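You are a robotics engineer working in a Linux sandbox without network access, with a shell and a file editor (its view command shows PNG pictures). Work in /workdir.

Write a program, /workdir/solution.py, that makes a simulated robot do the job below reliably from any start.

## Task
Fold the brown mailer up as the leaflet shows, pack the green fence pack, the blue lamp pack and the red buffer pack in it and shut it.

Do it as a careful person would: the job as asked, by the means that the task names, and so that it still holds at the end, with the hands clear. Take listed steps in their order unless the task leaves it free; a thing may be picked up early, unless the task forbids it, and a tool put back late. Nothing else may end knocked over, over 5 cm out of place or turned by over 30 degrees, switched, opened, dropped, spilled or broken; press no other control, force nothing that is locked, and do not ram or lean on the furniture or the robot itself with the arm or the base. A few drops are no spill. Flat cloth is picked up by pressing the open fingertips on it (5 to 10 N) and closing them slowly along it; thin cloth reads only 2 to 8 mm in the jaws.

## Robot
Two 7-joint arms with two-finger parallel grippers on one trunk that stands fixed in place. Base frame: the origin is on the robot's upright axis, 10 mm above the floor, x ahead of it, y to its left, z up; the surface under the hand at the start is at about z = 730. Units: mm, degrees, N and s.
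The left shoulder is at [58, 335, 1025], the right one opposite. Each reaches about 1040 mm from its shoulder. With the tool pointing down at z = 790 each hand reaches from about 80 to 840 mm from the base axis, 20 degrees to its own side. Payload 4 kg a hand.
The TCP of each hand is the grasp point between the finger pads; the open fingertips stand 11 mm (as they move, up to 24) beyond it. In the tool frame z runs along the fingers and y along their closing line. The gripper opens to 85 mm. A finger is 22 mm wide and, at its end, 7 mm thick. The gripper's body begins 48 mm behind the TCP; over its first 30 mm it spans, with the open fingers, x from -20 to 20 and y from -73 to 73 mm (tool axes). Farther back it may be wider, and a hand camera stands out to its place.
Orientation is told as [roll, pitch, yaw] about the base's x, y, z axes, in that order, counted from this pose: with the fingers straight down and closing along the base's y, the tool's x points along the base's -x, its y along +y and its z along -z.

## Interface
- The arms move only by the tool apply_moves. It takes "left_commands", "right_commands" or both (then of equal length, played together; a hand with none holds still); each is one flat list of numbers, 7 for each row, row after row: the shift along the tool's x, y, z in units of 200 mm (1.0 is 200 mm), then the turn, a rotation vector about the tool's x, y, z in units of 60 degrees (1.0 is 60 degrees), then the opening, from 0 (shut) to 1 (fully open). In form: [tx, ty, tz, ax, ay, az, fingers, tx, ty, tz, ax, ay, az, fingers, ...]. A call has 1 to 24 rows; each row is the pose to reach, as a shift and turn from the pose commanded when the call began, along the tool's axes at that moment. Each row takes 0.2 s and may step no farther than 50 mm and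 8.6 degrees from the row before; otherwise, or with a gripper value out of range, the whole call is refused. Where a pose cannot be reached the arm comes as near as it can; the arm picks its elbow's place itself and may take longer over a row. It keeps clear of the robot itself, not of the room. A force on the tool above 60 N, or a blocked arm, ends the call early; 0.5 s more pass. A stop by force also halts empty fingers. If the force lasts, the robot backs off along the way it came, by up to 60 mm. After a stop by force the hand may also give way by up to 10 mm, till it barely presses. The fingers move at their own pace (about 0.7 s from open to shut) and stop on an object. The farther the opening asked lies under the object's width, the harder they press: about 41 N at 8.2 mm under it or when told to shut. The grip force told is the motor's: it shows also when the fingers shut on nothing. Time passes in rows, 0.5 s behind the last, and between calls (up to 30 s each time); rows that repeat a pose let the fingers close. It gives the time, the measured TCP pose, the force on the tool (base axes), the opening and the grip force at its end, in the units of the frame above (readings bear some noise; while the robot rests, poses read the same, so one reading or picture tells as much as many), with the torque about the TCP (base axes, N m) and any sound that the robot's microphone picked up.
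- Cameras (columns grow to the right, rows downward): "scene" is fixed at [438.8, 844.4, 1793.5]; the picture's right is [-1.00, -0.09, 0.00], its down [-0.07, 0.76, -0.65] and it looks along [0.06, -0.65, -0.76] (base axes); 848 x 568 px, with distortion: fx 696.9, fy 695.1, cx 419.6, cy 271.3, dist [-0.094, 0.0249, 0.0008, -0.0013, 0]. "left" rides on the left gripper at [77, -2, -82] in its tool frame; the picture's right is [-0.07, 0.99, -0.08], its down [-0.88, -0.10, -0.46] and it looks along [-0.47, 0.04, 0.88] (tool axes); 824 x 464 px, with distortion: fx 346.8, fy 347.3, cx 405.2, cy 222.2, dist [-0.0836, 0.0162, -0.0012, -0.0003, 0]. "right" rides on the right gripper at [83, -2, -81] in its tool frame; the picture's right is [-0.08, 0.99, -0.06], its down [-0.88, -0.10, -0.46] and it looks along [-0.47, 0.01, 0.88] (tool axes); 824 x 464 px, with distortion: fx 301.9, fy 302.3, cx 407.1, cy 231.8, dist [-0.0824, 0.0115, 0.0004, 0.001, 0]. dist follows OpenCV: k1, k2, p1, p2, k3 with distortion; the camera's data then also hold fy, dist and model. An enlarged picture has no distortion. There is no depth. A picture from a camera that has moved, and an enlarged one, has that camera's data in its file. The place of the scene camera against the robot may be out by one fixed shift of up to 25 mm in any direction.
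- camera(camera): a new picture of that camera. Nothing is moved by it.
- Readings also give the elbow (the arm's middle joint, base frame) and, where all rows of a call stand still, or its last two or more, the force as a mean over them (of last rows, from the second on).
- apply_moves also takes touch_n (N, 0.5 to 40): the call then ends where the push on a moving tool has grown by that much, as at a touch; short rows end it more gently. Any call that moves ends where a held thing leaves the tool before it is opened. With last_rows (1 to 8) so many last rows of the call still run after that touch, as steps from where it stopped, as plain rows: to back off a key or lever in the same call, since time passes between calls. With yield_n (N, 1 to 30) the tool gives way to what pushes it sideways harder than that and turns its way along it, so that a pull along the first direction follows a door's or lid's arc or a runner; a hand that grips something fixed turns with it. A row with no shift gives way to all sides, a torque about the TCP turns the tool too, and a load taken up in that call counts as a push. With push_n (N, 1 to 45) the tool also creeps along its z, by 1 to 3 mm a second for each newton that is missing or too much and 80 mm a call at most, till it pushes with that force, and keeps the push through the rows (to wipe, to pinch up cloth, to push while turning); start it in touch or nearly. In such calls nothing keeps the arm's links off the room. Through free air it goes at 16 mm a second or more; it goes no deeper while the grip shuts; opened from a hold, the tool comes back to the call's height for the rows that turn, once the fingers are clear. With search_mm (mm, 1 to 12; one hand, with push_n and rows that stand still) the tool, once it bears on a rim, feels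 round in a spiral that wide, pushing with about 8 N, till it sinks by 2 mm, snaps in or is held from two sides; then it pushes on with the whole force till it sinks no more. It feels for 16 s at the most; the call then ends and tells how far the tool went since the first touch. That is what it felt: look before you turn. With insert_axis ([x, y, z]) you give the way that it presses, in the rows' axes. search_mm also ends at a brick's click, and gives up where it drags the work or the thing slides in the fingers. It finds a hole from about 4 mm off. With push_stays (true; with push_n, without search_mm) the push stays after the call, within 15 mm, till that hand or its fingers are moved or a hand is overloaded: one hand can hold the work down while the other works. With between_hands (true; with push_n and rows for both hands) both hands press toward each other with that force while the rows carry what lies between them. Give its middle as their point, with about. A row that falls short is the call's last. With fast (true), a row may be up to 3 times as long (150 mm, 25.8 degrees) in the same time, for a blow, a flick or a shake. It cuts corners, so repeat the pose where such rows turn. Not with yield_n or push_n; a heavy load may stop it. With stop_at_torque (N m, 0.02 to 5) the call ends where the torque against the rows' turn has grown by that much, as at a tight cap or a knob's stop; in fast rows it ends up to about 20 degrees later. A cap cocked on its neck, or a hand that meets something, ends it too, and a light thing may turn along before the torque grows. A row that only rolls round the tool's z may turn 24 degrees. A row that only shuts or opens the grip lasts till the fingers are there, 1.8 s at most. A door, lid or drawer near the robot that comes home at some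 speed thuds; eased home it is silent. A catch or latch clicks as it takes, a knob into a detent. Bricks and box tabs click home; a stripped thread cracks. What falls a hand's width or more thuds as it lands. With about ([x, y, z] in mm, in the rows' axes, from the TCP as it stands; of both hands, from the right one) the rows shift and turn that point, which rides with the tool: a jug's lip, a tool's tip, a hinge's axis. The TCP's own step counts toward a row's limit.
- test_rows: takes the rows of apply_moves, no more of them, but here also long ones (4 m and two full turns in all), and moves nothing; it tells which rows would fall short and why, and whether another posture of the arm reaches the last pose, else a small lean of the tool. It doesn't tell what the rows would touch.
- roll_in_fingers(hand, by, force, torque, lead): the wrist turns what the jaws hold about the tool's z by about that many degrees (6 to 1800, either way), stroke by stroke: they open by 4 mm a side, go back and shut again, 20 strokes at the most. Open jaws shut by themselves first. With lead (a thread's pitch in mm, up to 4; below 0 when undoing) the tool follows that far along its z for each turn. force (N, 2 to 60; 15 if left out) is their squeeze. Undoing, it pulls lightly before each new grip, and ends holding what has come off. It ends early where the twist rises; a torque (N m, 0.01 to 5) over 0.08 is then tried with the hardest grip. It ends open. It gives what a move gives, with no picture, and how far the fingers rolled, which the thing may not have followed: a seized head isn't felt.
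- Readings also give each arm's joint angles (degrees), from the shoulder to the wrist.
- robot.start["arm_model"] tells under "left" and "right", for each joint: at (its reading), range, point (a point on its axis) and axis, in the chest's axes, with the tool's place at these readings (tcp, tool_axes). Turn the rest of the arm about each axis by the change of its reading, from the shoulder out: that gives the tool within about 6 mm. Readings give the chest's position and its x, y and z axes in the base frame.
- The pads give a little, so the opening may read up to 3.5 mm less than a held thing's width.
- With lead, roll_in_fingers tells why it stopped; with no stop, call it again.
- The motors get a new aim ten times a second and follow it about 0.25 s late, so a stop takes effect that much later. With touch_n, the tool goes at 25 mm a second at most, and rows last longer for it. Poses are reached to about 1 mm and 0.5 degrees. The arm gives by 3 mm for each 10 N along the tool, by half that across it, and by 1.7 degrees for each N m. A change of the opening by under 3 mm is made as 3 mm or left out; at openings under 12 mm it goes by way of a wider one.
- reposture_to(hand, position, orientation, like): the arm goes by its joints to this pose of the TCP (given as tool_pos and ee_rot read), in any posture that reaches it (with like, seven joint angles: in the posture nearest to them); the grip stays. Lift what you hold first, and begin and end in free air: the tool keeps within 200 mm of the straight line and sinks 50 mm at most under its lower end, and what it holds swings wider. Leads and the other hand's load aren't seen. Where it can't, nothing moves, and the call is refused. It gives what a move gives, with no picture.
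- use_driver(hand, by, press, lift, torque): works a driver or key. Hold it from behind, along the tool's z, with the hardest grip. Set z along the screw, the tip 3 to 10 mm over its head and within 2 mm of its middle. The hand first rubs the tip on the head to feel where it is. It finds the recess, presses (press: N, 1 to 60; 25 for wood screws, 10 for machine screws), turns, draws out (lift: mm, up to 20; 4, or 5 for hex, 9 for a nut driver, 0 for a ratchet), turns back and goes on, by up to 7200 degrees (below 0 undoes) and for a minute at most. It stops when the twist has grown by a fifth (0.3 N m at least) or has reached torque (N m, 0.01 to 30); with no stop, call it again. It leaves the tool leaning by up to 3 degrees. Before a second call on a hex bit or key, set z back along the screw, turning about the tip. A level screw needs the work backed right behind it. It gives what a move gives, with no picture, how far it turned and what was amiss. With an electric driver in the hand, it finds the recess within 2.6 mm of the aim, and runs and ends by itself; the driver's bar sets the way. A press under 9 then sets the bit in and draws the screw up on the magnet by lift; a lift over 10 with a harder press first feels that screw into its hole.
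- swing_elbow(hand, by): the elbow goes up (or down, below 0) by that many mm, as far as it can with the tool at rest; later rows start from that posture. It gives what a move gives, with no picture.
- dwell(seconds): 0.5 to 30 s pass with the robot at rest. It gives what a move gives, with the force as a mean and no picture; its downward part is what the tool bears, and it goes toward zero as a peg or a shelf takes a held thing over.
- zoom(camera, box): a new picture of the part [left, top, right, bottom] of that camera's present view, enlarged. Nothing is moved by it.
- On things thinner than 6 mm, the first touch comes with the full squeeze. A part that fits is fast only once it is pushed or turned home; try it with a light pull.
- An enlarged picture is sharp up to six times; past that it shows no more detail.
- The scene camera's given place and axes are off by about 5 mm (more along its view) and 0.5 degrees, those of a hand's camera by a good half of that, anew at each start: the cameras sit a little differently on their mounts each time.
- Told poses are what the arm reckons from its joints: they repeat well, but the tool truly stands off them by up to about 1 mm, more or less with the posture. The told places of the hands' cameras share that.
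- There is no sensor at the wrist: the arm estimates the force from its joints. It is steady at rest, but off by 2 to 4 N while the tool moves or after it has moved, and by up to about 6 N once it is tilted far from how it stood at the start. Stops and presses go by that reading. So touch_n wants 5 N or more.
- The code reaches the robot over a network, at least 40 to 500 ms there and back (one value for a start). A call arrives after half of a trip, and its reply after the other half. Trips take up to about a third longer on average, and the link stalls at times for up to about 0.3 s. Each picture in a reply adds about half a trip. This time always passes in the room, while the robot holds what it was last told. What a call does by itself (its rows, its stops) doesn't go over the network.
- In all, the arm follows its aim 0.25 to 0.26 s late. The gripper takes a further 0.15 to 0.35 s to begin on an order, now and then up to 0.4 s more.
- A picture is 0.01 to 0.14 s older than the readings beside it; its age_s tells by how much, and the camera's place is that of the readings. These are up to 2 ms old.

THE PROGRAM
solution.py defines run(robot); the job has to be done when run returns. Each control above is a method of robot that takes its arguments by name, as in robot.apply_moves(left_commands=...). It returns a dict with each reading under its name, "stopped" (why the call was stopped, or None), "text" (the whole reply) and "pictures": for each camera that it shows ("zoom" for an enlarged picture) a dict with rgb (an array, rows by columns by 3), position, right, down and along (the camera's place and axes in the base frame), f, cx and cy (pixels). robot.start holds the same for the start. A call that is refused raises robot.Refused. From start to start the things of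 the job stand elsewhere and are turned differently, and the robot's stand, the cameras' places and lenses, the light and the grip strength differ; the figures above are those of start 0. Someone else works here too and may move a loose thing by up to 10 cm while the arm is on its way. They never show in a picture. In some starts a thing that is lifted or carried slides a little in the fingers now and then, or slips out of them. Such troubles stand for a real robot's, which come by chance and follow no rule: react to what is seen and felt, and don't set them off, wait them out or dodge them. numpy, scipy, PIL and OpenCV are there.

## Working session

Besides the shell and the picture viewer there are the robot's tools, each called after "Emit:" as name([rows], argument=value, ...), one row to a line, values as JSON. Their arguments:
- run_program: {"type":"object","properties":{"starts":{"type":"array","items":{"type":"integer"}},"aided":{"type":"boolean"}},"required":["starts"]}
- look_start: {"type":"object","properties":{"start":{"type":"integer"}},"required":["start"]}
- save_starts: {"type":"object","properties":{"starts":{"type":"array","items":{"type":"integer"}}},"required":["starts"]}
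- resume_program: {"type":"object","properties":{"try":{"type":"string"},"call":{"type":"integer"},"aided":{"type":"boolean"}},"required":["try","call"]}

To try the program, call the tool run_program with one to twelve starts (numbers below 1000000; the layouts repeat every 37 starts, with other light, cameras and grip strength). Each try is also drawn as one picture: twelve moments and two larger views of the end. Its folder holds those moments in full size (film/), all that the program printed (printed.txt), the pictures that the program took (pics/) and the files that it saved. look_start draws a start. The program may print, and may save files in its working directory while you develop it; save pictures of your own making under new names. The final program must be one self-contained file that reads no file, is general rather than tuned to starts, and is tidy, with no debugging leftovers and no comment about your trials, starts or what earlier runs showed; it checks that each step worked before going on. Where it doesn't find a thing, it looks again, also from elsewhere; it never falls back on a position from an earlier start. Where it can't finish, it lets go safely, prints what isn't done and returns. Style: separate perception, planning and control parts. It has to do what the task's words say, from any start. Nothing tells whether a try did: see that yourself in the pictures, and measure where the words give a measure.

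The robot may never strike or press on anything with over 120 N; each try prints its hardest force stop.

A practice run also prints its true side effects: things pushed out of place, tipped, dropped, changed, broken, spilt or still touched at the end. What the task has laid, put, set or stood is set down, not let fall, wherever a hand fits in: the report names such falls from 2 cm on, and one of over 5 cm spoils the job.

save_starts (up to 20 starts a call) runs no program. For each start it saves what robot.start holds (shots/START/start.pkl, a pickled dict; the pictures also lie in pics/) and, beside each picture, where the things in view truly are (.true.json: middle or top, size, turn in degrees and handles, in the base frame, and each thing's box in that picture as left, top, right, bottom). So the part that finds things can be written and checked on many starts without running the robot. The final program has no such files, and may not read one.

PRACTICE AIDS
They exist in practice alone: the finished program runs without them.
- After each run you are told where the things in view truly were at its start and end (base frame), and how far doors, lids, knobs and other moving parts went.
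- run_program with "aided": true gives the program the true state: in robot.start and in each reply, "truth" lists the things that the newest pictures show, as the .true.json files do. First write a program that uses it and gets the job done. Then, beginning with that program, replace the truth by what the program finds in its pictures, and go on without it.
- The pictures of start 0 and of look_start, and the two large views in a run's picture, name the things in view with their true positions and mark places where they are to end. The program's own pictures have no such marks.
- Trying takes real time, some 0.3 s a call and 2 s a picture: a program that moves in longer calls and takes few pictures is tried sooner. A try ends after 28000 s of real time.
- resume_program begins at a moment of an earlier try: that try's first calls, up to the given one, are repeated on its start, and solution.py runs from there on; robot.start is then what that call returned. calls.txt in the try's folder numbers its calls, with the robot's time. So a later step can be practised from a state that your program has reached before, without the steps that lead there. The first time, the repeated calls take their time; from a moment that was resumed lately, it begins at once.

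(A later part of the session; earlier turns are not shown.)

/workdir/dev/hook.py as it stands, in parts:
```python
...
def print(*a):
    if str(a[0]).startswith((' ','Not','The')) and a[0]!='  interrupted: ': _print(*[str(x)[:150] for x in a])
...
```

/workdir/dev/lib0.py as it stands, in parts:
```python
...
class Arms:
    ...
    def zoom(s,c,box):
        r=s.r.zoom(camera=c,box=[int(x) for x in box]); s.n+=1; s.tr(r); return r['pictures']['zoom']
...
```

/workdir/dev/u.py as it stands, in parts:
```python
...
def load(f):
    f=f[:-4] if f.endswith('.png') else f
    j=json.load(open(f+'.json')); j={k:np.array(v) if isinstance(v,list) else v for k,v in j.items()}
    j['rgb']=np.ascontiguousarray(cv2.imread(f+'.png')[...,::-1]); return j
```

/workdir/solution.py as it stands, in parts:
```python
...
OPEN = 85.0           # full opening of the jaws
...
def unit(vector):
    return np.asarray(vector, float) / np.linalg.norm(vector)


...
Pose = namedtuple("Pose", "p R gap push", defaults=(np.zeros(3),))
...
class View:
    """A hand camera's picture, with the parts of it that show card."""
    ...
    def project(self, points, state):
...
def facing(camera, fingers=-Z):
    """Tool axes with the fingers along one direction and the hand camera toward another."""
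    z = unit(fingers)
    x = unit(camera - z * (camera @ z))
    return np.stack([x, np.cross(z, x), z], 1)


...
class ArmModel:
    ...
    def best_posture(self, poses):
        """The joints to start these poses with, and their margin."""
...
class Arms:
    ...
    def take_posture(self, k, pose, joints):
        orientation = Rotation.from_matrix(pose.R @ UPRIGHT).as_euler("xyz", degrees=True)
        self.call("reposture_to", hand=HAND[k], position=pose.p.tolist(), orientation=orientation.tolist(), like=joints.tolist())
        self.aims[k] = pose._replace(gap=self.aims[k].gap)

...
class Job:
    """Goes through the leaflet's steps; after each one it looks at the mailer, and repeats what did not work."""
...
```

```bash
cd /workdir && cat src/11_perception.py; sed -n '/^def plan_ears/,$p' src/20_planning.py
```

```text
def measure_blank(state, views):
    """Place and size of the flat blank, and with them the errors in the cameras' given places."""
    spreads = {"x": 50, "y": 50, "z": 10, "yaw": 20, "L": 12, "W": 8, "H": 8}
    state = refine(state, views, spreads, reaches=(20, 12, 8))
    for hand in HAND.values():
        spreads.update(zip(mount_keys(hand), (3, 3, 5, 0.3, 0.3, 0.3)))
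        state.update(dict.fromkeys(mount_keys(hand), 0.0))
    return refine(state, views, spreads)


def ear_angle(state, views, key):
    """Ears are seen against other card, so their angle is the one that puts their outline on a change of shade."""
    index = list(posed_panels(state)).index(key)

    def contrast(angle):
        steps = []
        for view in views:
            edges = visible_edges(view, {**state, key: angle}, against_card=True)
            if len(edges.pixel):
                inside, outside = (sample(view.rgb, (edges.pixel + out * edges.normal)[None])[0] + 8 for out in (-2, 2))
                steps += list(np.minimum(np.abs(np.log(inside / outside)).max(1), 0.3)[edges.panel == index])
        return sum(steps) / (len(steps) + 10)

    return float(max(range(-12, 125, 3), key=contrast))


def track(before, outcomes, views):
    """The mailer's state after a step that led to one of these outcomes, or to nothing."""
    changing = list(dict.fromkeys(key for outcome in outcomes for key in outcome if key not in PLACE))
    folds = [key for key in changing if not key.endswith("ear")]
    settled = [key for key in posed_panels(before) if before[key] and not key.endswith(("ear", "top", "inner"))]
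    spreads = {**PLACE, **dict.fromkeys(settled, 6), **dict.fromkeys(folds, 15)}
    score = partial(overlap, views=views)

    def fit(guesses):
        guess = max((climb(one, views, PLACE, levels=3) for one in guesses), key=score)
        return refine(climb(guess, views, {**PLACE, **dict.fromkeys(folds, 16)}, levels=3), views, spreads, guess)

    guesses = [{**before, **outcome} for outcome in outcomes] + [before]
    state = fit(guesses)
    if support(state, views) < 0.8:
        moved = [{**one, "x": one["x"] + x, "y": one["y"] + y, "yaw": one["yaw"] + yaw} for one in guesses
                 for x in range(-100, 101, 50) for y in range(-100, 101, 50) for yaw in range(-40, 41, 20)]
        state = max(state, fit(sorted(moved, key=score)[-4:]), key=partial(support, views=views))
    return {**state, **{key: ear_angle(state, views, key) for key in changing if key not in folds}}


def pack_axes(pack):
    """The directions of a pack's length, width and height, as columns."""
    return rot(Z, pack.yaw) @ rot(V, -pack.pitch)


def colour_mask(view, colour):
    """The pixels of a pack's colour; glare makes them both brighter and paler."""
    hue = np.array(PACK_COLOURS[colour])
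    along = (view.warm * hue[0] + view.green * hue[1]) / (hue @ hue)
    across = (view.green * hue[0] - view.warm * hue[1]) / (hue @ hue)
    glare = np.clip(view.rgb.min(2) / 90, 1, 2)
    card = view.card > 0.9
    card_hue = np.clip(np.median(np.r_[view.green[card] / view.warm[card], np.zeros(1000)]), 0.04, 0.15)
    unlike_card = np.abs(view.green - card_hue * view.warm) > 0.04 + 0.12 * view.warm
    return ((along * glare > 0.33) & (np.abs(across) < 0.45 * along) & unlike_card).astype(np.uint8)


def colour_blobs(view, colour, level, thinnest):
    """The patches of a pack's colour, without the thinner things that touch them."""
    def disc(radius):
        return cv2.getStructuringElement(cv2.MORPH_ELLIPSE, (int(radius * view.focal[0] / (view.origin[2] - level)) * 2 + 1,) * 2)

    def outlines(mask):
        return cv2.findContours(mask, cv2.RETR_EXTERNAL, cv2.CHAIN_APPROX_NONE)[0]

    def describe(outline):
        inside = cv2.fillPoly(np.zeros_like(coloured), [outline], 1) > 0
        rim = white[inside & (coloured > 0)]
        if inside.sum() < 600 or len(rim) < 0.15 * inside.sum():
            return None
        labelled = np.mean(white[inside] > 1.2 * np.percentile(rim, 30) + 45) > 0.12
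        return Blob(outline[:, 0], labelled, plain=len(rim) > 0.96 * inside.sum())

    coloured, white = colour_mask(view, colour), view.rgb.min(2).astype(np.uint8)
    label = (white > 1.05 * cv2.medianBlur(white, 121) + 10) & (cv2.dilate(coloured, disc(20)) > 0)
    found = []
    for mask in (coloured, coloured | label):
        mask = cv2.morphologyEx(mask, cv2.MORPH_CLOSE, np.ones((5, 5)))
        cv2.drawContours(mask, outlines(mask), -1, 1, cv2.FILLED)
        mask &= cv2.dilate(cv2.morphologyEx(mask, cv2.MORPH_OPEN, disc(thinnest / 2)), np.ones((5, 5)))
        found += [blob for blob in map(describe, outlines(mask)) if blob]
    return found


def pack_misfit(pack, view, outline, state):
    """How many pixels outside the pack's picture each point of the outline lies."""
    cube = np.array([[x, y, z] for x in SIDES for y in SIDES for z in SIDES]) / 2
    pixels = view.project(cube * pack[5:] @ pack_axes(pack).T + pack[:3], state)
    hull = pixels[cv2.convexHull(pixels.astype(np.float32), returnPoints=False).ravel()]
    normals = (np.roll(hull, -1, 0) - hull)[:, ::-1] * [1, -1]
    normals /= np.linalg.norm(normals, axis=1, keepdims=True) + 1e-9
    return (outline @ normals.T - (hull * normals).sum(1)).max(1)


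def fit_flat_pack(view, outline, state):
    """The share of an outline that a cuboid on the table explains, and that cuboid."""
    def pack(x, y, yaw, length, width, height):
        return Pack(x, y, state["z"] + height / 2, yaw, 0.0, length, width, height)

    def misfit(values):
        return np.r_[pack_misfit(pack(*values), view, outline, state), 3 * (values[5] - PACK_HEIGHT)]

    middle, sides, turn = cv2.minAreaRect(view.on_level(outline, state["z"] + 10, state)[:, :2].astype(np.float32))
    guess = [*middle, turn + 90 * (sides[0] < sides[1]), max(sides), min(sides), PACK_HEIGHT]
    fit = least_squares(misfit, guess, loss="soft_l1", max_nfev=30)
    return np.mean(np.abs(fit.fun) < 2), pack(*fit.x)


def find_pack(views, colour, state, least_share):
    """The pack of this colour that lies flat on the table in these views, or None.

    A pack that lies face down shows no label, so its outline has to fit all the better.
    """
    fits = [(*fit_flat_pack(view, blob.outline, state), blob.labelled) for view in views
            for blob in colour_blobs(view, colour, state["z"], 24) if blob.labelled or blob.plain]
    fits = [(labelled + share + pack.width / 50, pack) for share, pack, labelled in fits
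            if share > least_share + 0.15 * (not labelled) and np.hypot(pack.x, pack.y) < REACH
            and 35 < pack.width < 65 and 1.55 < pack.length / pack.width < 2.6 and abs(pack.height - PACK_HEIGHT) < 4]
    return max(fits, default=(0, None))[1]


def find_fallen_pack(views, colour, size, state):
    """A pack of known size at any height and slope, from the two neighbouring views that show it best; or None."""
    def sunk(pack):
        return max(state["z"] + CARD / 2 - pack.z + np.abs(pack_axes(pack)[2]) @ size / 2, 0)

    def misfit(values, sights):
        pack = Pack(*values, *size)
        return np.concatenate([pack_misfit(pack, *sight, state) for sight in sights] + [np.full(30, sunk(pack))])

    seen = [[(view, blob.outline) for blob in colour_blobs(view, colour, state["z"], 12)] for view in views]
    fits = []
    for sights in (pair for one, other in zip(seen, seen[1:]) for pair in product(one, other)):
        first, second = (view.on_level(outline, state["z"] + 35, state).mean(0) for view, outline in sights)
        if np.linalg.norm(first - second) > 60:
            continue
        for yaw, pitch in ((0, -45), (0, 0), (0, 45), (0, 90), (60, 0), (120, 0)):
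            guess = [*(first + second) / 2, state["yaw"] + yaw, pitch]
            fit = least_squares(misfit, guess, args=(sights,), loss="soft_l1", max_nfev=40)
            pack = Pack(*fit.x, *size)
            fits.append((np.mean(np.abs(fit.fun) < 2), pack._replace(z=pack.z + sunk(pack))))
    return max((fit for fit in fits if fit[0] > 0.45), default=(0, None))[1]


def in_tray(colour, state, views, below):
    """Whether a pack's colour shows in the tray, on top of so many packs."""
    u, v = np.meshgrid(np.arange(12, state["L"] - 12, 2) - state["L"] / 2, np.arange(4, state["W"] - 4, 2) - state["W"] / 2)
    grid = np.stack([u, v, np.full(u.shape, CARD + (below + 1) * PACK_HEIGHT)], -1)
    grid = grid @ rot(Z, state["yaw"]).T + [state["x"], state["y"], state["z"]]
    return any(4 * sample(colour_mask(view, colour), view.project(grid, state)).sum() > 600 for view in views)


def clutter(view, state):
    """Points (x, y) of the table on which coloured things other than card lie."""
    vivid = sum(colour_mask(view, colour) for colour in PACK_COLOURS) + (np.hypot(view.warm, 2 * view.green) > 0.55)
    coloured = (vivid > 0) & (view.card < 0.5) & (view.rgb.max(2) > 50)
    coloured = cv2.morphologyEx((coloured * view.clear).astype(np.uint8), cv2.MORPH_OPEN, np.ones((3, 3)))
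    pixels = np.argwhere(coloured[::2, ::2])[:, ::-1] * 2
    return view.on_level(pixels, state["z"] + 10, state)[:, :2] if len(pixels) else np.zeros((0, 2))
def plan_ears(m, k, swivel):
    """Start each ear of a side with the shut fingers, then drive the open jaws between both as a wedge."""
    def root(wall, z):
        return WALLS[wall] * (m.W / 2 + (z + 7) / np.tan(np.radians(m.state[wall])))

    # Beside the blank the fingers keep above the packs; the wedge goes in low, where it spreads the walls least.
    hold, turn, high, low = flap_hold(m, -k), inward(k, 58), 33, 18
    crease, outside = m.L / 2 - EAR_INSET, m.L / 2 + m.W / 2 + 12
    plan = press(-k, hold)
    for wall, s in WALLS.items():
        if m.state[f"{HAND[k]} {wall} ear"] < 45:
            tips = [[k * (crease + 40 * cos(angle) + 12 * sin(angle)), root(wall, high) + s * (12 * cos(angle) - 40 * sin(angle)), high]
                    for angle in sweep(-12, 118, 13)]
            tips = [[k * outside, tips[0][1], high]] + tips + [[k * outside, tips[-1][1], high]]
            stroke = [m.pose(tip, rot(Z, swivel) @ turn) for tip in tips]
            plan += [Move({k: stroke[:1]}), Move({k: stroke}, pace=20)]
    middle, half = (root("back", low) + root("front", low)) / 2, (root("back", low) - root("front", low)) / 2
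    radius = m.W / 2 - EAR_SHORT - 11
    gap = 2 * (half - 14.2 - radius * sin(152))
    wedge = [m.pose([k * u, middle, low], turn, width) for u, width in
             ((outside, gap + 12), (crease + 8, gap + 12), (crease - 5, gap), (crease + radius * cos(152), gap))]
    return (plan + [Move({k: wedge[:1] * 3}), Move({k: wedge[1:]}, pace=8, wait=CREASE_SETS),
                    Move({k: [wedge[0]._replace(gap=gap)]}, pace=15)] + let_up(-k, hold))


def under_side(m, k, angle, v, turn, out=0):
    radius = 2 * m.H - 14
    return m.pose([k * (m.L / 2 + radius * cos(angle) + 9 * sin(angle) + out), v, 1.5 + radius * sin(angle) - 9 * cos(angle)], turn)


def plan_raise_side(m, k, swivel):
    """Tilt the mailer by its front wall, so that the other hand gets under a side wall and lifts it."""
    u, held = -k * 35, (-k, 1.5, 5)
    far_flap_flat = m.state[f"{HAND[-k]} outer"] < 10
    tilted = m.turned(rot(V, -k * 9), -k * U * m.L / 2, 13 if far_flap_flat else 8)
    entry = np.degrees(np.arcsin(41 / (2 * m.H - 14)))   # the fingers come in higher than the packs on the table

    def at(angle, out=0):
        return under_side(m, k, angle, -m.W / 2 + 28, rot(Z, swivel) @ inward(k, 58), out)

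    return (take_front(m, -k, u)
            + [Move({-k: [front_grip(tilted, -k, u)]}, pace=8, holds=held),
               Move({k: [raised(at(entry, 58), 50), at(entry, 53)]}, holds=held),
               Move({k: [at(entry), at(14)]}, pace=20, holds=held),
               Move({-k: [front_grip(m.changed(front=89), -k, u)]}, pace=8),
               Move({k: [at(angle) for angle in sweep(20, 85, 8)]}, wait=4),
               Move({k: [at(angle) for angle in sweep(75, 35, 13)] + [at(35, 70)]})]
            + leave_front(m.changed(front=83), -k, u))


def to_ears(m, k, grip):
    return [raised(m.beside(k, facing(-V), 24), 20), backed(grip, 150, 24), backed(grip, m.H, 24)]


def plan_straighten(m, k, wall):
    """Take an end wall that has sagged outward by one of its ears, and stand it up again."""
    s = WALLS[wall]

    def at(angle, push=0):
        site = m.turned(rot(U, s * (angle - 90)), s * V * m.W / 2 + Z * CARD / 2)
        return site.pose([k * (m.L / 2 - EAR_INSET), s * 22 + 4, 20], rot(U, 14 * (s > 0)) @ facing(-V), 0, -push * Z)

    start = m.state[wall]
    return ([Move({k: to_ears(m, k, at(start))})] + pinch(k, at(start), 24, 1.5, 5)
            + [Move({k: [at(angle, 4) for angle in sweep(start, 92, 4)]}, wait=6), Move({k: [at(88), at(85), at(83)]})]
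            + let_go(k, at(82), 24, m.H) + [Move({k: to_ears(m, k, at(82))[1::-1]})])


def hold_by_ears(m, k):
    """How to pinch the ends of both ears of a side, to draw them down, which stands both walls up, and to let go."""
    length = m.W / 2 - EAR_SHORT
    # A wall that is drawn past upright catches the top of the side wall.
    short_of_upright = np.interp(m.H, [66, 81], [2.2, 0.7])
    drop = 1.05 * length * cos(min(max(m.state["front"] + 1, m.state["back"]) + short_of_upright, 90))
    z = max(8, m.H - 72) + drop
    ends = [s * (m.W / 2 - (length - (z + 8) * cos(m.state[wall])) / sin(m.state[wall])) for wall, s in WALLS.items()]
    grip = m.pose([k * (m.L / 2 - EAR_INSET), np.mean(ends) + 1, z], rot(U, 6) @ facing(-V))
    gap = np.clip(8 + 2 * length * max(abs(cos(m.state[key])) for key in ear_keys(k)), 18, 46)
    return ([Move({k: to_ears(m, k, grip)})] + pinch(k, grip, gap, 1.5, 5, anchors=True),
            [Move({k: [raised(grip, -drop)]}, pace=3, insists=True)],
            let_go(k, raised(grip, -drop), 18, m.H) + [Move({k: to_ears(m, k, grip)[1::-1]})])


def plan_lock_side(m, k):
    """Stand a side wall up, roll its inner half over the ears and squeeze it till its tabs are in the floor."""
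    side, turn, v, edge = HAND[k], rot(U, 5) @ facing(-V), -10, m.L / 2 - 4

    def roll(angle, site=m, tilt=0):
        axes = rot(V, k * np.interp(angle, [0, 60], [15, tilt]))
        finger = np.array([k * (edge - 47 * sin(angle) + 7 * cos(angle)), v, m.H + 47 * cos(angle) + 5 * sin(angle)])
        return site.pose(finger + axes @ U * k * 31.5, axes @ turn, 56)

    def lift(angle, out=0):
        return under_side(m, k, angle, v, rot(V, k * np.interp(angle, [40, 90], [50, 15])) @ turn, out)

    def astride(z, gap, lean=5, rock=0):
        tip = [k * (m.L / 2 + 1 - max(gap, 10) / 2), 72 * sin(lean) - 18 * cos(lean) - 4, z]
        return m.pose(tip, rot(V, k * rock) @ rot(U, lean) @ facing(-V), gap)

    start, low = m.state[f"{side} outer"] - 15, max(12, m.H - 63)
    aside = raised(m.beside(k, rot(V, k * 40) @ turn), 20)
    other_stands = m.state[f"{HAND[-k]} outer"] > STANDS
    take, erect, leave = (take_wall(m, -k), [], leave_wall(m, -k)) if other_stands else hold_by_ears(m, -k)
< truncated lines 270-285 >
...+ 16 * sin(lean)
    seat = [astride(palm_down + 6 - 6 * share, 10, lean)._replace(push=-30 * share * Z) for share in np.linspace(0, 1, 8)]
    return (take + fold + [Move({k: squeeze}, pace=10, wait=2), Move({k: [astride(low, 10)] * 2}), Move({k: seat}, wait=5)]
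            + let_go(k, seat[-1], 22, m.H + 5) + [Move({k: [m.beside(k, turn)]})] + leave)


def beyond_wall(m, pack):
    """How far outside the nearer side wall a pack's middle lies."""
    return abs(m.local(np.array(pack[:3]))[0]) - m.L / 2


def lies_in_tray(m, pack):
    """Whether a pack is inside the walls and leaves room for the lid, its wings and its tuck flap."""
    middle, extent = m.local(np.array(pack[:3])), np.abs(m.axes.T @ pack_axes(pack)) @ pack[5:] / 2
    return all(np.abs(middle) + extent < [m.L / 2 - WING_INSET, m.W / 2 - CARD, m.H - CARD])


def flat_in_tray(m, pack):
    return abs(sin(pack.pitch)) < 0.3 and pack.z - m.state["z"] < m.H - 12 and beyond_wall(m, pack) < 0


def gap_in_tray(m, z, least):
    """An opening a little wider than the least that will do, as far as the walls leave the knuckles room."""
    return np.clip(m.W - 71 if z < m.H - 40 else OPEN, least, least + 5)


def lean_in_tray(m, tip, gap):
    """The lean at which the knuckles keep best clear of the lid and the front wall."""
    def intrusion(lean):
        knuckles = [(s, tip + rot(U, lean) @ [0, s * across, behind])
                    for across, behind in ((gap / 2 + 31.5, 46), (70, 97)) for s in SIDES]
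        return max(0, *(s * v - m.W / 2 + (8 if z > m.H + 40 else 3) for s, (_, v, z) in knuckles if s > 0 or z < m.H + 4))

    return min(range(-10, 31), key=lambda lean: intrusion(lean) + 0.1 * abs(lean))


def pack_grip(m, k, pack):
    """For a grip across a pack: the fingertips' place, the hand's axes and the tilt at which it holds the pack level."""
    along = rot(Z, pack.yaw) @ U
    sense = np.sign(along @ [0.5, k, 0])
    along, slope = sense * along @ m.axes, (sense * pack.pitch + 90) % 180 - 90
    tip, beyond = m.local(np.array(pack[:3])) + (PACK_GRIP - pack.height / 2) * Z, beyond_wall(m, pack)
    if beyond > ON_WALL:
        # Next to the mailer the hand tilts outward, so that it passes the wing.
        tilt = np.clip(slope, 25 if beyond < m.H + 20 else 0, 45)
        return tip, rot(np.cross(along, Z), tilt) @ facing(along), tilt - slope
    # The fingers come down inside the side wall, also where the pack lies right across its top.
    tip -= max(0, beyond + 23) * (np.sign(tip[0]) * U + sin(min(abs(slope), 30)) * Z)
    lean = lean_in_tray(m, tip, gap_in_tray(m, tip[2], pack.width + 5))
    return tip - pack.width / 2 * abs(sin(lean)) * Z, rot(U, lean) @ facing(along), (60 - slope) % 180 - 60


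def over_pack(m, k, pack, height):
    tip, turn, _ = pack_grip(m, k, pack)
    return m.pose(tip + height * Z, turn, OPEN)


def plan_pack(m, k, pack, below):
    """Take a pack by its long sides and set it down in the middle of the tray, on those below it."""
    tip, turn, level = pack_grip(m, k, pack)
    gap, held = pack.width - 5, (k, pack.width - 12, pack.width + 6)
    tilt, hang = np.clip(level, 0, 35), pack.length / 2 * abs(sin(level - np.clip(level, 0, 35)))
    high, rest = m.H + 32 + hang, CARD + below * PACK_HEIGHT + PACK_GRIP + hang
    low, uneven = max(m.H - 10, rest + 22), pack.width * abs(turn[2, 1])

    def at_pack(short, opening):
        return m.pose(tip - short * turn[:, 2], turn, opening)

    def tray(u, z, opening=gap, lean=0):
        # On its way in and out the hand keeps off the open lid, so that its knuckles pass the wing.
        return m.pose([k * (u - tilt / 3), -0.75 * lean, z], rot(U, lean) @ inward(k, tilt), opening)

    if beyond_wall(m, pack) > ON_WALL:
        wide = pack.width + 13
        arrive = [Move({k: [at_pack(80, wide), at_pack(30, wide)]}, pace=25)]
        carry = [raised(at_pack(0, gap), high - tip[2]), tray(m.L / 2 + 85, high, lean=11), tray(0, high, lean=11)]
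    else:
        wide, top = gap_in_tray(m, tip[2], pack.width + 5), pack.height - PACK_GRIP + uneven
        clear = top + 8 + 0.33 * abs(level)
        arrive = [Move({k: [m.pose([tip[0], tip[1] - 15, m.H + 50], rot(U, 8) @ turn, 25)]}, pace=25)]
        if flat_in_tray(m, pack):
            arrive += [Move({k: [at_pack(top + 16, 25)]}, pace=5, touch=8), feel_for(k, at_pack(top, 25))]
        arrive += [Move({k: [at_pack(clear, 25)]}, pace=5, touch=8), Move({k: [at_pack(clear, wide)] * 4})]
        carry = [raised(at_pack(0, gap), 25 + 10 * below), tray(0, max(low, tip[2] + 25))]
    loose = gap_in_tray(m, rest, pack.width + 3)
    down = [tray(0, z) for z in (*sweep(low - 4, rest + 14, 5), *sweep(rest + 12, CARD - 12, 2))]
    return arrive + [Move({k: [at_pack(6 + uneven, wide)]}, pace=5, touch=8),
                     Move({k: [at_pack(0, wide)]}, pace=3, touch=6, anchors=True),
                     Move({k: [at_pack(1, gap)]}, holds=held),
                     Move({k: [raised(at_pack(0, gap), 25)]}, pace=8, holds=held), Move({k: carry}, pace=25, holds=held),
                     Move({k: [tray(0, low)]}, pace=5, touch=8, holds=held), Move({k: down}, touch=6, anchors=True, holds=held),
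                     Move({k: [raised(down[-1], 0, loose)]}), Move({k: [raised(down[-1], 20, loose)]}, pace=8),
                     Move({k: [raised(down[-1], m.H, 20), tray(0, high, 20, 11), tray(m.L / 2 + 100, high + 30, 20, 11)]}, pace=25)]


def plan_centre(m, pack):
    """Hold the tray, and with the fingertips on a pack that lies flat in it draw that to where the jaws have room."""
    top = m.local(np.array(pack[:3])) + pack.height / 2 * Z
    k, way = (1 if top[0] > 0 else -1), np.array([0, 4, top[2]]) - top
    spot = top + np.clip(way, -12, 12)
    turn = rot(U, max(lean_in_tray(m, spot, 0), 6)) @ inward(k, 20)

    def at(share, height, force=0):
        return m.pose(spot + share * way + height * Z, turn, 0, -force * Z)

    take, leave = bear_on_wall(m, -k)
    aside = m.pose([k * (m.L / 2 + 100), -15, m.H + 60], turn)
    return (take + [Move({k: [aside, backed(at(0, 16), m.H + 30)]}), Move({k: [at(0, 16)]}, pace=5, touch=8),
                    feel_for(k, at(0, 0)), Move({k: [at(0, 0, 5), at(1, 0, 5), at(1, 0, 5), at(1, 8)]}, pace=4),
                    Move({k: [backed(at(1, 8), m.H + 40), aside]}, pace=25)] + leave)


def lid_site(m):
    """The mailer's frame leant over so that the open lid stands upright in it."""
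    back = m.turned(rot(U, m.state["back"] - 90), V * m.W / 2)
    return back.turned(rot(U, m.state["lid"]), V * m.W / 2 + Z * m.H)


def plan_tuck(m, k):
    """Take the tuck flap from the side and roll it over; it is left springy, so that it holds the lid shut.

    A lid that hangs half shut is first stood up again by it.
    """
    crease = np.array([k * (m.L / 2 - 38), m.W / 2, m.H + m.W - LID_SHORT + 1.5])

    def at(lid, tuck):
        along = rot(U, tuck) @ Z
        return lid_site(m.changed(lid=lid)).pose(crease + along * (m.H - 35), facing(-along, -k * U - 0.35 * along))

    lid, tuck = m.state["lid"], m.state["tuck"]
    upright, (take, leave) = (-8, bear_on_wall(m, -k)) if lid > 15 else (lid, (take_wall(m, -k), leave_wall(m, -k)))
    aside = raised(m.beside(k, facing(V, -k * U - 0.5 * Z), 50, 30), 60)
    roll = [at(angle, tuck) for angle in sweep(lid, upright, 5)] + [at(upright, angle) for angle in sweep(tuck, 105, 7)]
    return (take + [Move({k: [aside, backed(at(lid, tuck), 100, 50)]})] + pinch(k, at(lid, tuck), 50, 1.5, 5)
            + [Move({k: roll}, wait=5), Move({k: [at(upright, angle) for angle in sweep(105, 60, 7.5)]})]
            + let_go(k, at(upright, 60), 40, 100) + [Move({k: [aside]})] + leave)


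def plan_wing(m, k):
    """Roll a wing in with one finger and squeeze it against the lid, with the other finger behind that."""
    lid, turn, radius, z = lid_site(m), inward(k, 80), m.H - 22, m.H + 0.53 * m.W
    crease, face = m.L / 2 - WING_INSET, m.W / 2 + 1.5

    def at(angle, out=0, behind=0):
        gap = np.interp(angle, [90, 135], [radius + 17, 0.71 * radius + 8])
        finger = face - radius * sin(angle) + 7 * cos(angle) + behind
        return lid.pose([k * (crease + radius * cos(angle) + 5 * sin(angle) + out), finger + gap / 2 + 3.5, z], turn, gap)

    start = np.clip(m.state[f"{HAND[k]} wing"] - 10, 0, 80)
    behind, gap = 22 * max(0, 1 - start / 45), radius * sin(23) + 3.1
    squeeze = lid.pose([k * (crease - radius * cos(23)), face + 1.5 - gap / 2, z], turn, gap)
    return (take_wall(m, -k)
            + [Move({k: [at(start, 70, behind), at(start, 0, behind)] + [at(angle) for angle in sweep(start, 135, 15)]}),
               Move({k: [squeeze] * 3}, wait=CREASE_SETS),
               Move({k: [at(angle) for angle in (135, 135, 120, 105, 90)] + [at(90, 110)]})]
            + leave_wall(m, -k))


def plan_shut(m, k, attempt):
    """With the jaws astride lid and tuck flap, bend the flap in, lead it behind the front wall and press the lid down."""
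    hinge, deep = np.array([0, m.W / 2 + 1, m.H + 1.5]), m.W - LID_SHORT

    def astride(lid, tuck, lever, lean, slack=0):
        up, back, jaws = rot(U, lid) @ Z, rot(U, lid) @ V, rot(U, lean) @ V
        front = hinge + deep * up + rot(U, lid + tuck) @ [0, 1.5, lever]
        gap = (1.5 + (hinge - front) @ back) / (jaws @ back) + slack
        pose = m.pose(front + jaws * gap / 2, rot(U, lean) @ inward(k, 0), gap, (3 * V - 4 * Z) * (slack == 0))
        return pose, (front + jaws * gap - hinge) @ up

    flap = m.H - TUCK_SHORT
    bent = 105 + np.degrees(np.arcsin(flap / deep / 2)) + 4 * attempt
    entry = next(lid for lid in range(30, 90) if deep * cos(lid) + flap * cos(lid + bent) < 0)
    stages = [(2, 85, 25, 0, 10), (15, 95, 28, 0, 8), (30, 106, 34, 5, 2), (entry - 12, bent, flap - 25, 10),
              (entry + 3, bent, flap - 25, 12), (75, 106, 25, 15)]
    reach = astride(*stages[-1])[1]

    def on_lid(lid, force=0):
        return m.pose(hinge + rot(U, lid) @ [0, 1.5, reach] - V * 40, inward(k, 0), 80, -force * Z)

    lid = m.state["back"] + m.state["lid"] - 90
    if lid < TUCKED:
        first = astride(lid, m.state["tuck"], 25, 0, 14)[0]
        over = m.pose([k * (m.L / 2 + 90), 40, m.H + m.W + 85], inward(k, 20), first.gap)
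        tuck_in = ([Move({k: [over, raised(first, 65), raised(first, 15)]})]
                   + [Move({k: [astride(*stage)[0]]}, pace=8) for stage in stages])
    else:
        tuck_in = [Move({k: [raised(on_lid(TUCKED), 30)]})]
    take, leave = bear_on_wall(m, -k)
    return (take + tuck_in
            + [Move({k: [on_lid(77)] * 3}, pace=6),
               Move({k: [on_lid(81), on_lid(85), on_lid(90), on_lid(90, 12)]}, pace=5, wait=CREASE_SETS),
               Move({k: [raised(on_lid(90), 50), m.beside(k, inward(k, 30), 80)]})]
            + leave)


class ArmModel:
    """One arm's kinematics: which posture suits a path, and how far the arm gives under a push."""

    def __init__(self, start, k):
        model, chest = start["arm_model"][HAND[k]], np.array(start["chest axes"]).T
        self.k, self.zero, self.limits = k, np.array(model["at"], float), np.array(model["range"], float)
        self.points = np.array(model["point"]) @ chest.T + start["chest position"]
        self.axes = np.array([unit(axis) for axis in model["axis"]]) @ chest.T
        self.tool = Pose(chest @ model["tcp"] + start["chest position"], chest @ np.array(model["tool_axes"]).T, 0)

    def forward(self, joints):
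        """The tool's pose and each joint's point and axis."""
        turn, shift, points, axes = np.eye(3), np.zeros(3), [], []
        for point, axis, change in zip(self.points, self.axes, joints - self.zero):
            points.append(turn @ point + shift)
            axes.append(turn @ axis)
            turn = turn @ rot(axis, change)
            shift = points[-1] - turn @ point
        return Pose(turn @ self.tool.p + shift, turn @ self.tool.R, 0), np.array(points), np.array(axes)

    def solve(self, joints, pose, rounds, free=np.ones(7)):
        """The joints that reach the pose by the least motion, what is left to go (mm) and the elbow's place."""
        for _ in range(rounds):
            tool, points, axes = self.forward(joints)
            error = np.r_[(pose.p - tool.p) / 1000, np.radians(turn_of(pose.R @ tool.R.T))]
            slopes = np.c_[np.cross(axes, tool.p - points) / 1000, axes].T * free
            step = np.degrees(slopes.T @ np.linalg.solve(slopes @ slopes.T + 1e-4 * np.eye(6), error))
            joints = joints + step * min(1, 20 / (np.abs(step).max() + 1e-9))
        return joints, 1000 * np.linalg.norm(error[:3]), points[3]

    def margin(self, joints, rows):
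        """The least room, in about degrees, that joints and elbow keep while the arm follows the rows."""
        least = 25.0
        for pose in rows:
            joints, miss, elbow = self.solve(joints, pose, 3)
            least = min(least, *(joints - self.limits[:, 0]), *(self.limits[:, 1] - joints), 26 - 10 * miss,
                        (-self.k * elbow[1] - 80) / 5, (elbow[2] - 950) / 8)
        return least

    def give(self, joints, push):
        """How far past a thing the hand must be sent to bear on it with this push."""
        tool, points, axes = self.forward(joints)
        fingers = tool.R[:, 2]
        levers = np.cross(axes, tool.p + 20 * fingers - points)
        return (1.17e-6 * levers.T @ levers + 0.155 * np.eye(3) + 0.145 * np.outer(fingers, fingers)) @ push

    def best_posture(self, poses):
        """The joints to start these poses with, and their margin."""
        rows, options = fill_rows({0: poses[0]}, {0: poses}, 60, 15)[0], []
        for swing in (-50, -30, -70, -10, -90):
            seed = np.array([0.6 * swing, 50, swing, 85, 0, 70, 86], float)
            joints = self.solve(seed, poses[0], 20, free=np.arange(7) != 2)[0]
            options.append((joints, self.margin(joints, rows)))
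            if options[-1][1] >= 20:
                break
        return max(options, key=lambda option: option[1])


def fill_rows(current, paths, pace, turn):
    """Evenly spaced poses, equally many for each hand, from the current poses through the paths."""
    rows = {k: [] for k in paths}
    for index in range(max(map(len, paths.values()))):
        goal = {k: path[min(index, len(path) - 1)] for k, path in paths.items()}
        turns = {k: turn_of(current[k].R.T @ goal[k].R) for k in paths}
        count = max(1, *(int(np.ceil(max(np.linalg.norm(goal[k].p - current[k].p) / pace, np.linalg.norm(turns[k]) / turn)))
                         for k in paths))
        for k in paths:
            rows[k] += [Pose(current[k].p + share * (goal[k].p - current[k].p), current[k].R @ rot(turns[k], share), goal[k].gap)
                        for share in np.arange(1, count + 1) / count]
        current = goal
    return rows


def poses_of(plan, k):
    return [pose for move in plan for pose in move.paths.get(k, [])]
```

```bash
cd /workdir && ls runs/045_start1/pics | grep -v json | head -40; find runs -name '*zoom*.png' | awk -F/ '{print $2}' | sort | uniq -c | head -30; grep -h -o '"mailer leaflet[^}]*}' shots/*/pics/*scene*.true.json | head -3; python3 - <<'E'
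import json,glob
f=sorted(glob.glob('/workdir/shots/1/**/*scene*.true.json',recursive=True)); print(f)
d=json.load(open(f[0])); print(type(d)); 
L=d if isinstance(d,list) else d.get('things',d)
print([x for x in L if 'leaflet' in str(x)])
E
```

```text
000_left.png
000_right.png
000_scene.png
003_scene.png
005_left.png
006_right.png
009_left.png
010_right.png
      4 002_start0
      8 003_start2
      4 005_start2
      3 006_start2
      2 007_start2
      1 009_start2
      1 010_start2
      1 011_start2
      1 013_start19
      2 018_start19
      2 019_start19
      1 020_start19
      2 021_start19
      6 027_start19
      5 028_start19
      3 029_start19
      6 030_start19
      7 031_start19
      8 032_start19
      8 033_start15
      8 033_start19
      2 034_start19
      1 035_start19
      4 036_start19
      1 037_start19
      1 038_start19
      5 039_start19
      1 040_start19
      1 041_start19
      3 042_start19
['/workdir/shots/1/pics/000_scene.true.json']
<class 'dict'>
[]
```

```bash
cd /workdir && python3 - <<'E'
import json,glob
from PIL import Image
ims=[]
for s in range(20):
    d=json.load(open(f'shots/{s}/pics/000_scene.true.json'))
    if s==0: print(list(d.keys())[:5], str(d)[:300])
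    def walk(x):
        if isinstance(x,dict):
            if 'leaflet' in str(x.get('name','')): yield x
            for k,v in x.items():
                if 'leaflet' in k: yield v
                else: yield from walk(v)
        elif isinstance(x,list):
            for v in x: yield from walk(v)
    print(s,[str(x)[:200] for x in walk(d)])
E
ls runs/002_start0/pics
```

```text
['time_s', 'things'] {'time_s': 0.0, 'things': [{'name': 'brown mailer', 'centre': [479.0, -8.0, 731.0], 'size': [216.0, 132.0, 3.0], 'yaw': -121.0, 'tilt': 0, 'foot_top_z': [730.0, 733.0], 'box': [377, 270, 498, 351]}, {'name': 'green fence pack', 'centre': [364.0, -362.0, 738.0], 'size': [111.0, 53.0, 16.0], 'yaw': 77
0 []
1 []
2 []
3 []
4 []
5 []
6 []
7 []
8 []
9 []
10 []
11 []
12 []
13 []
14 []
15 []
16 []
17 []
18 []
19 []
000_left.json
000_left.png
000_right.json
000_right.png
000_scene.json
000_scene.png
001_zoom.json
001_zoom.png
002_zoom.json
002_zoom.png
003_zoom.json
003_zoom.png
004_zoom.json
004_zoom.png
```

```bash
cd /workdir && cat src/*.py > solution.py && cat >> solution.py <<'E'

def run(robot):
    job = Job(robot); A = job.arms
    k = 1
    R = facing(Z, unit([1, 0.15, 0.1]))
    pose = Pose(np.array([600., -60, 930]), R, OPEN)
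    A.take_posture(k, pose, A.models[k].best_posture([pose])[0])
    r = robot.camera(camera="right")
    for t in r["truth"] if isinstance(r["truth"], list) else r["truth"].get("things", []):
        if "leaflet" in t["name"]:
            print(t["centre"], t.get("box"))
            v = View("right", r["pictures"]["right"], np.zeros(2), A.pose(k))
            c = v.project(np.array([t["centre"]]), {})[0]
            d = 200 * v.focal[0] / np.linalg.norm(v.origin - t["centre"])
            robot.zoom(camera="right", box=[int(max(c[0]-d,0)), int(max(c[1]-d*.8,0)), int(min(c[0]+d,823)), int(min(c[1]+d*.8,463))])
E
```

```text
(no output)
```

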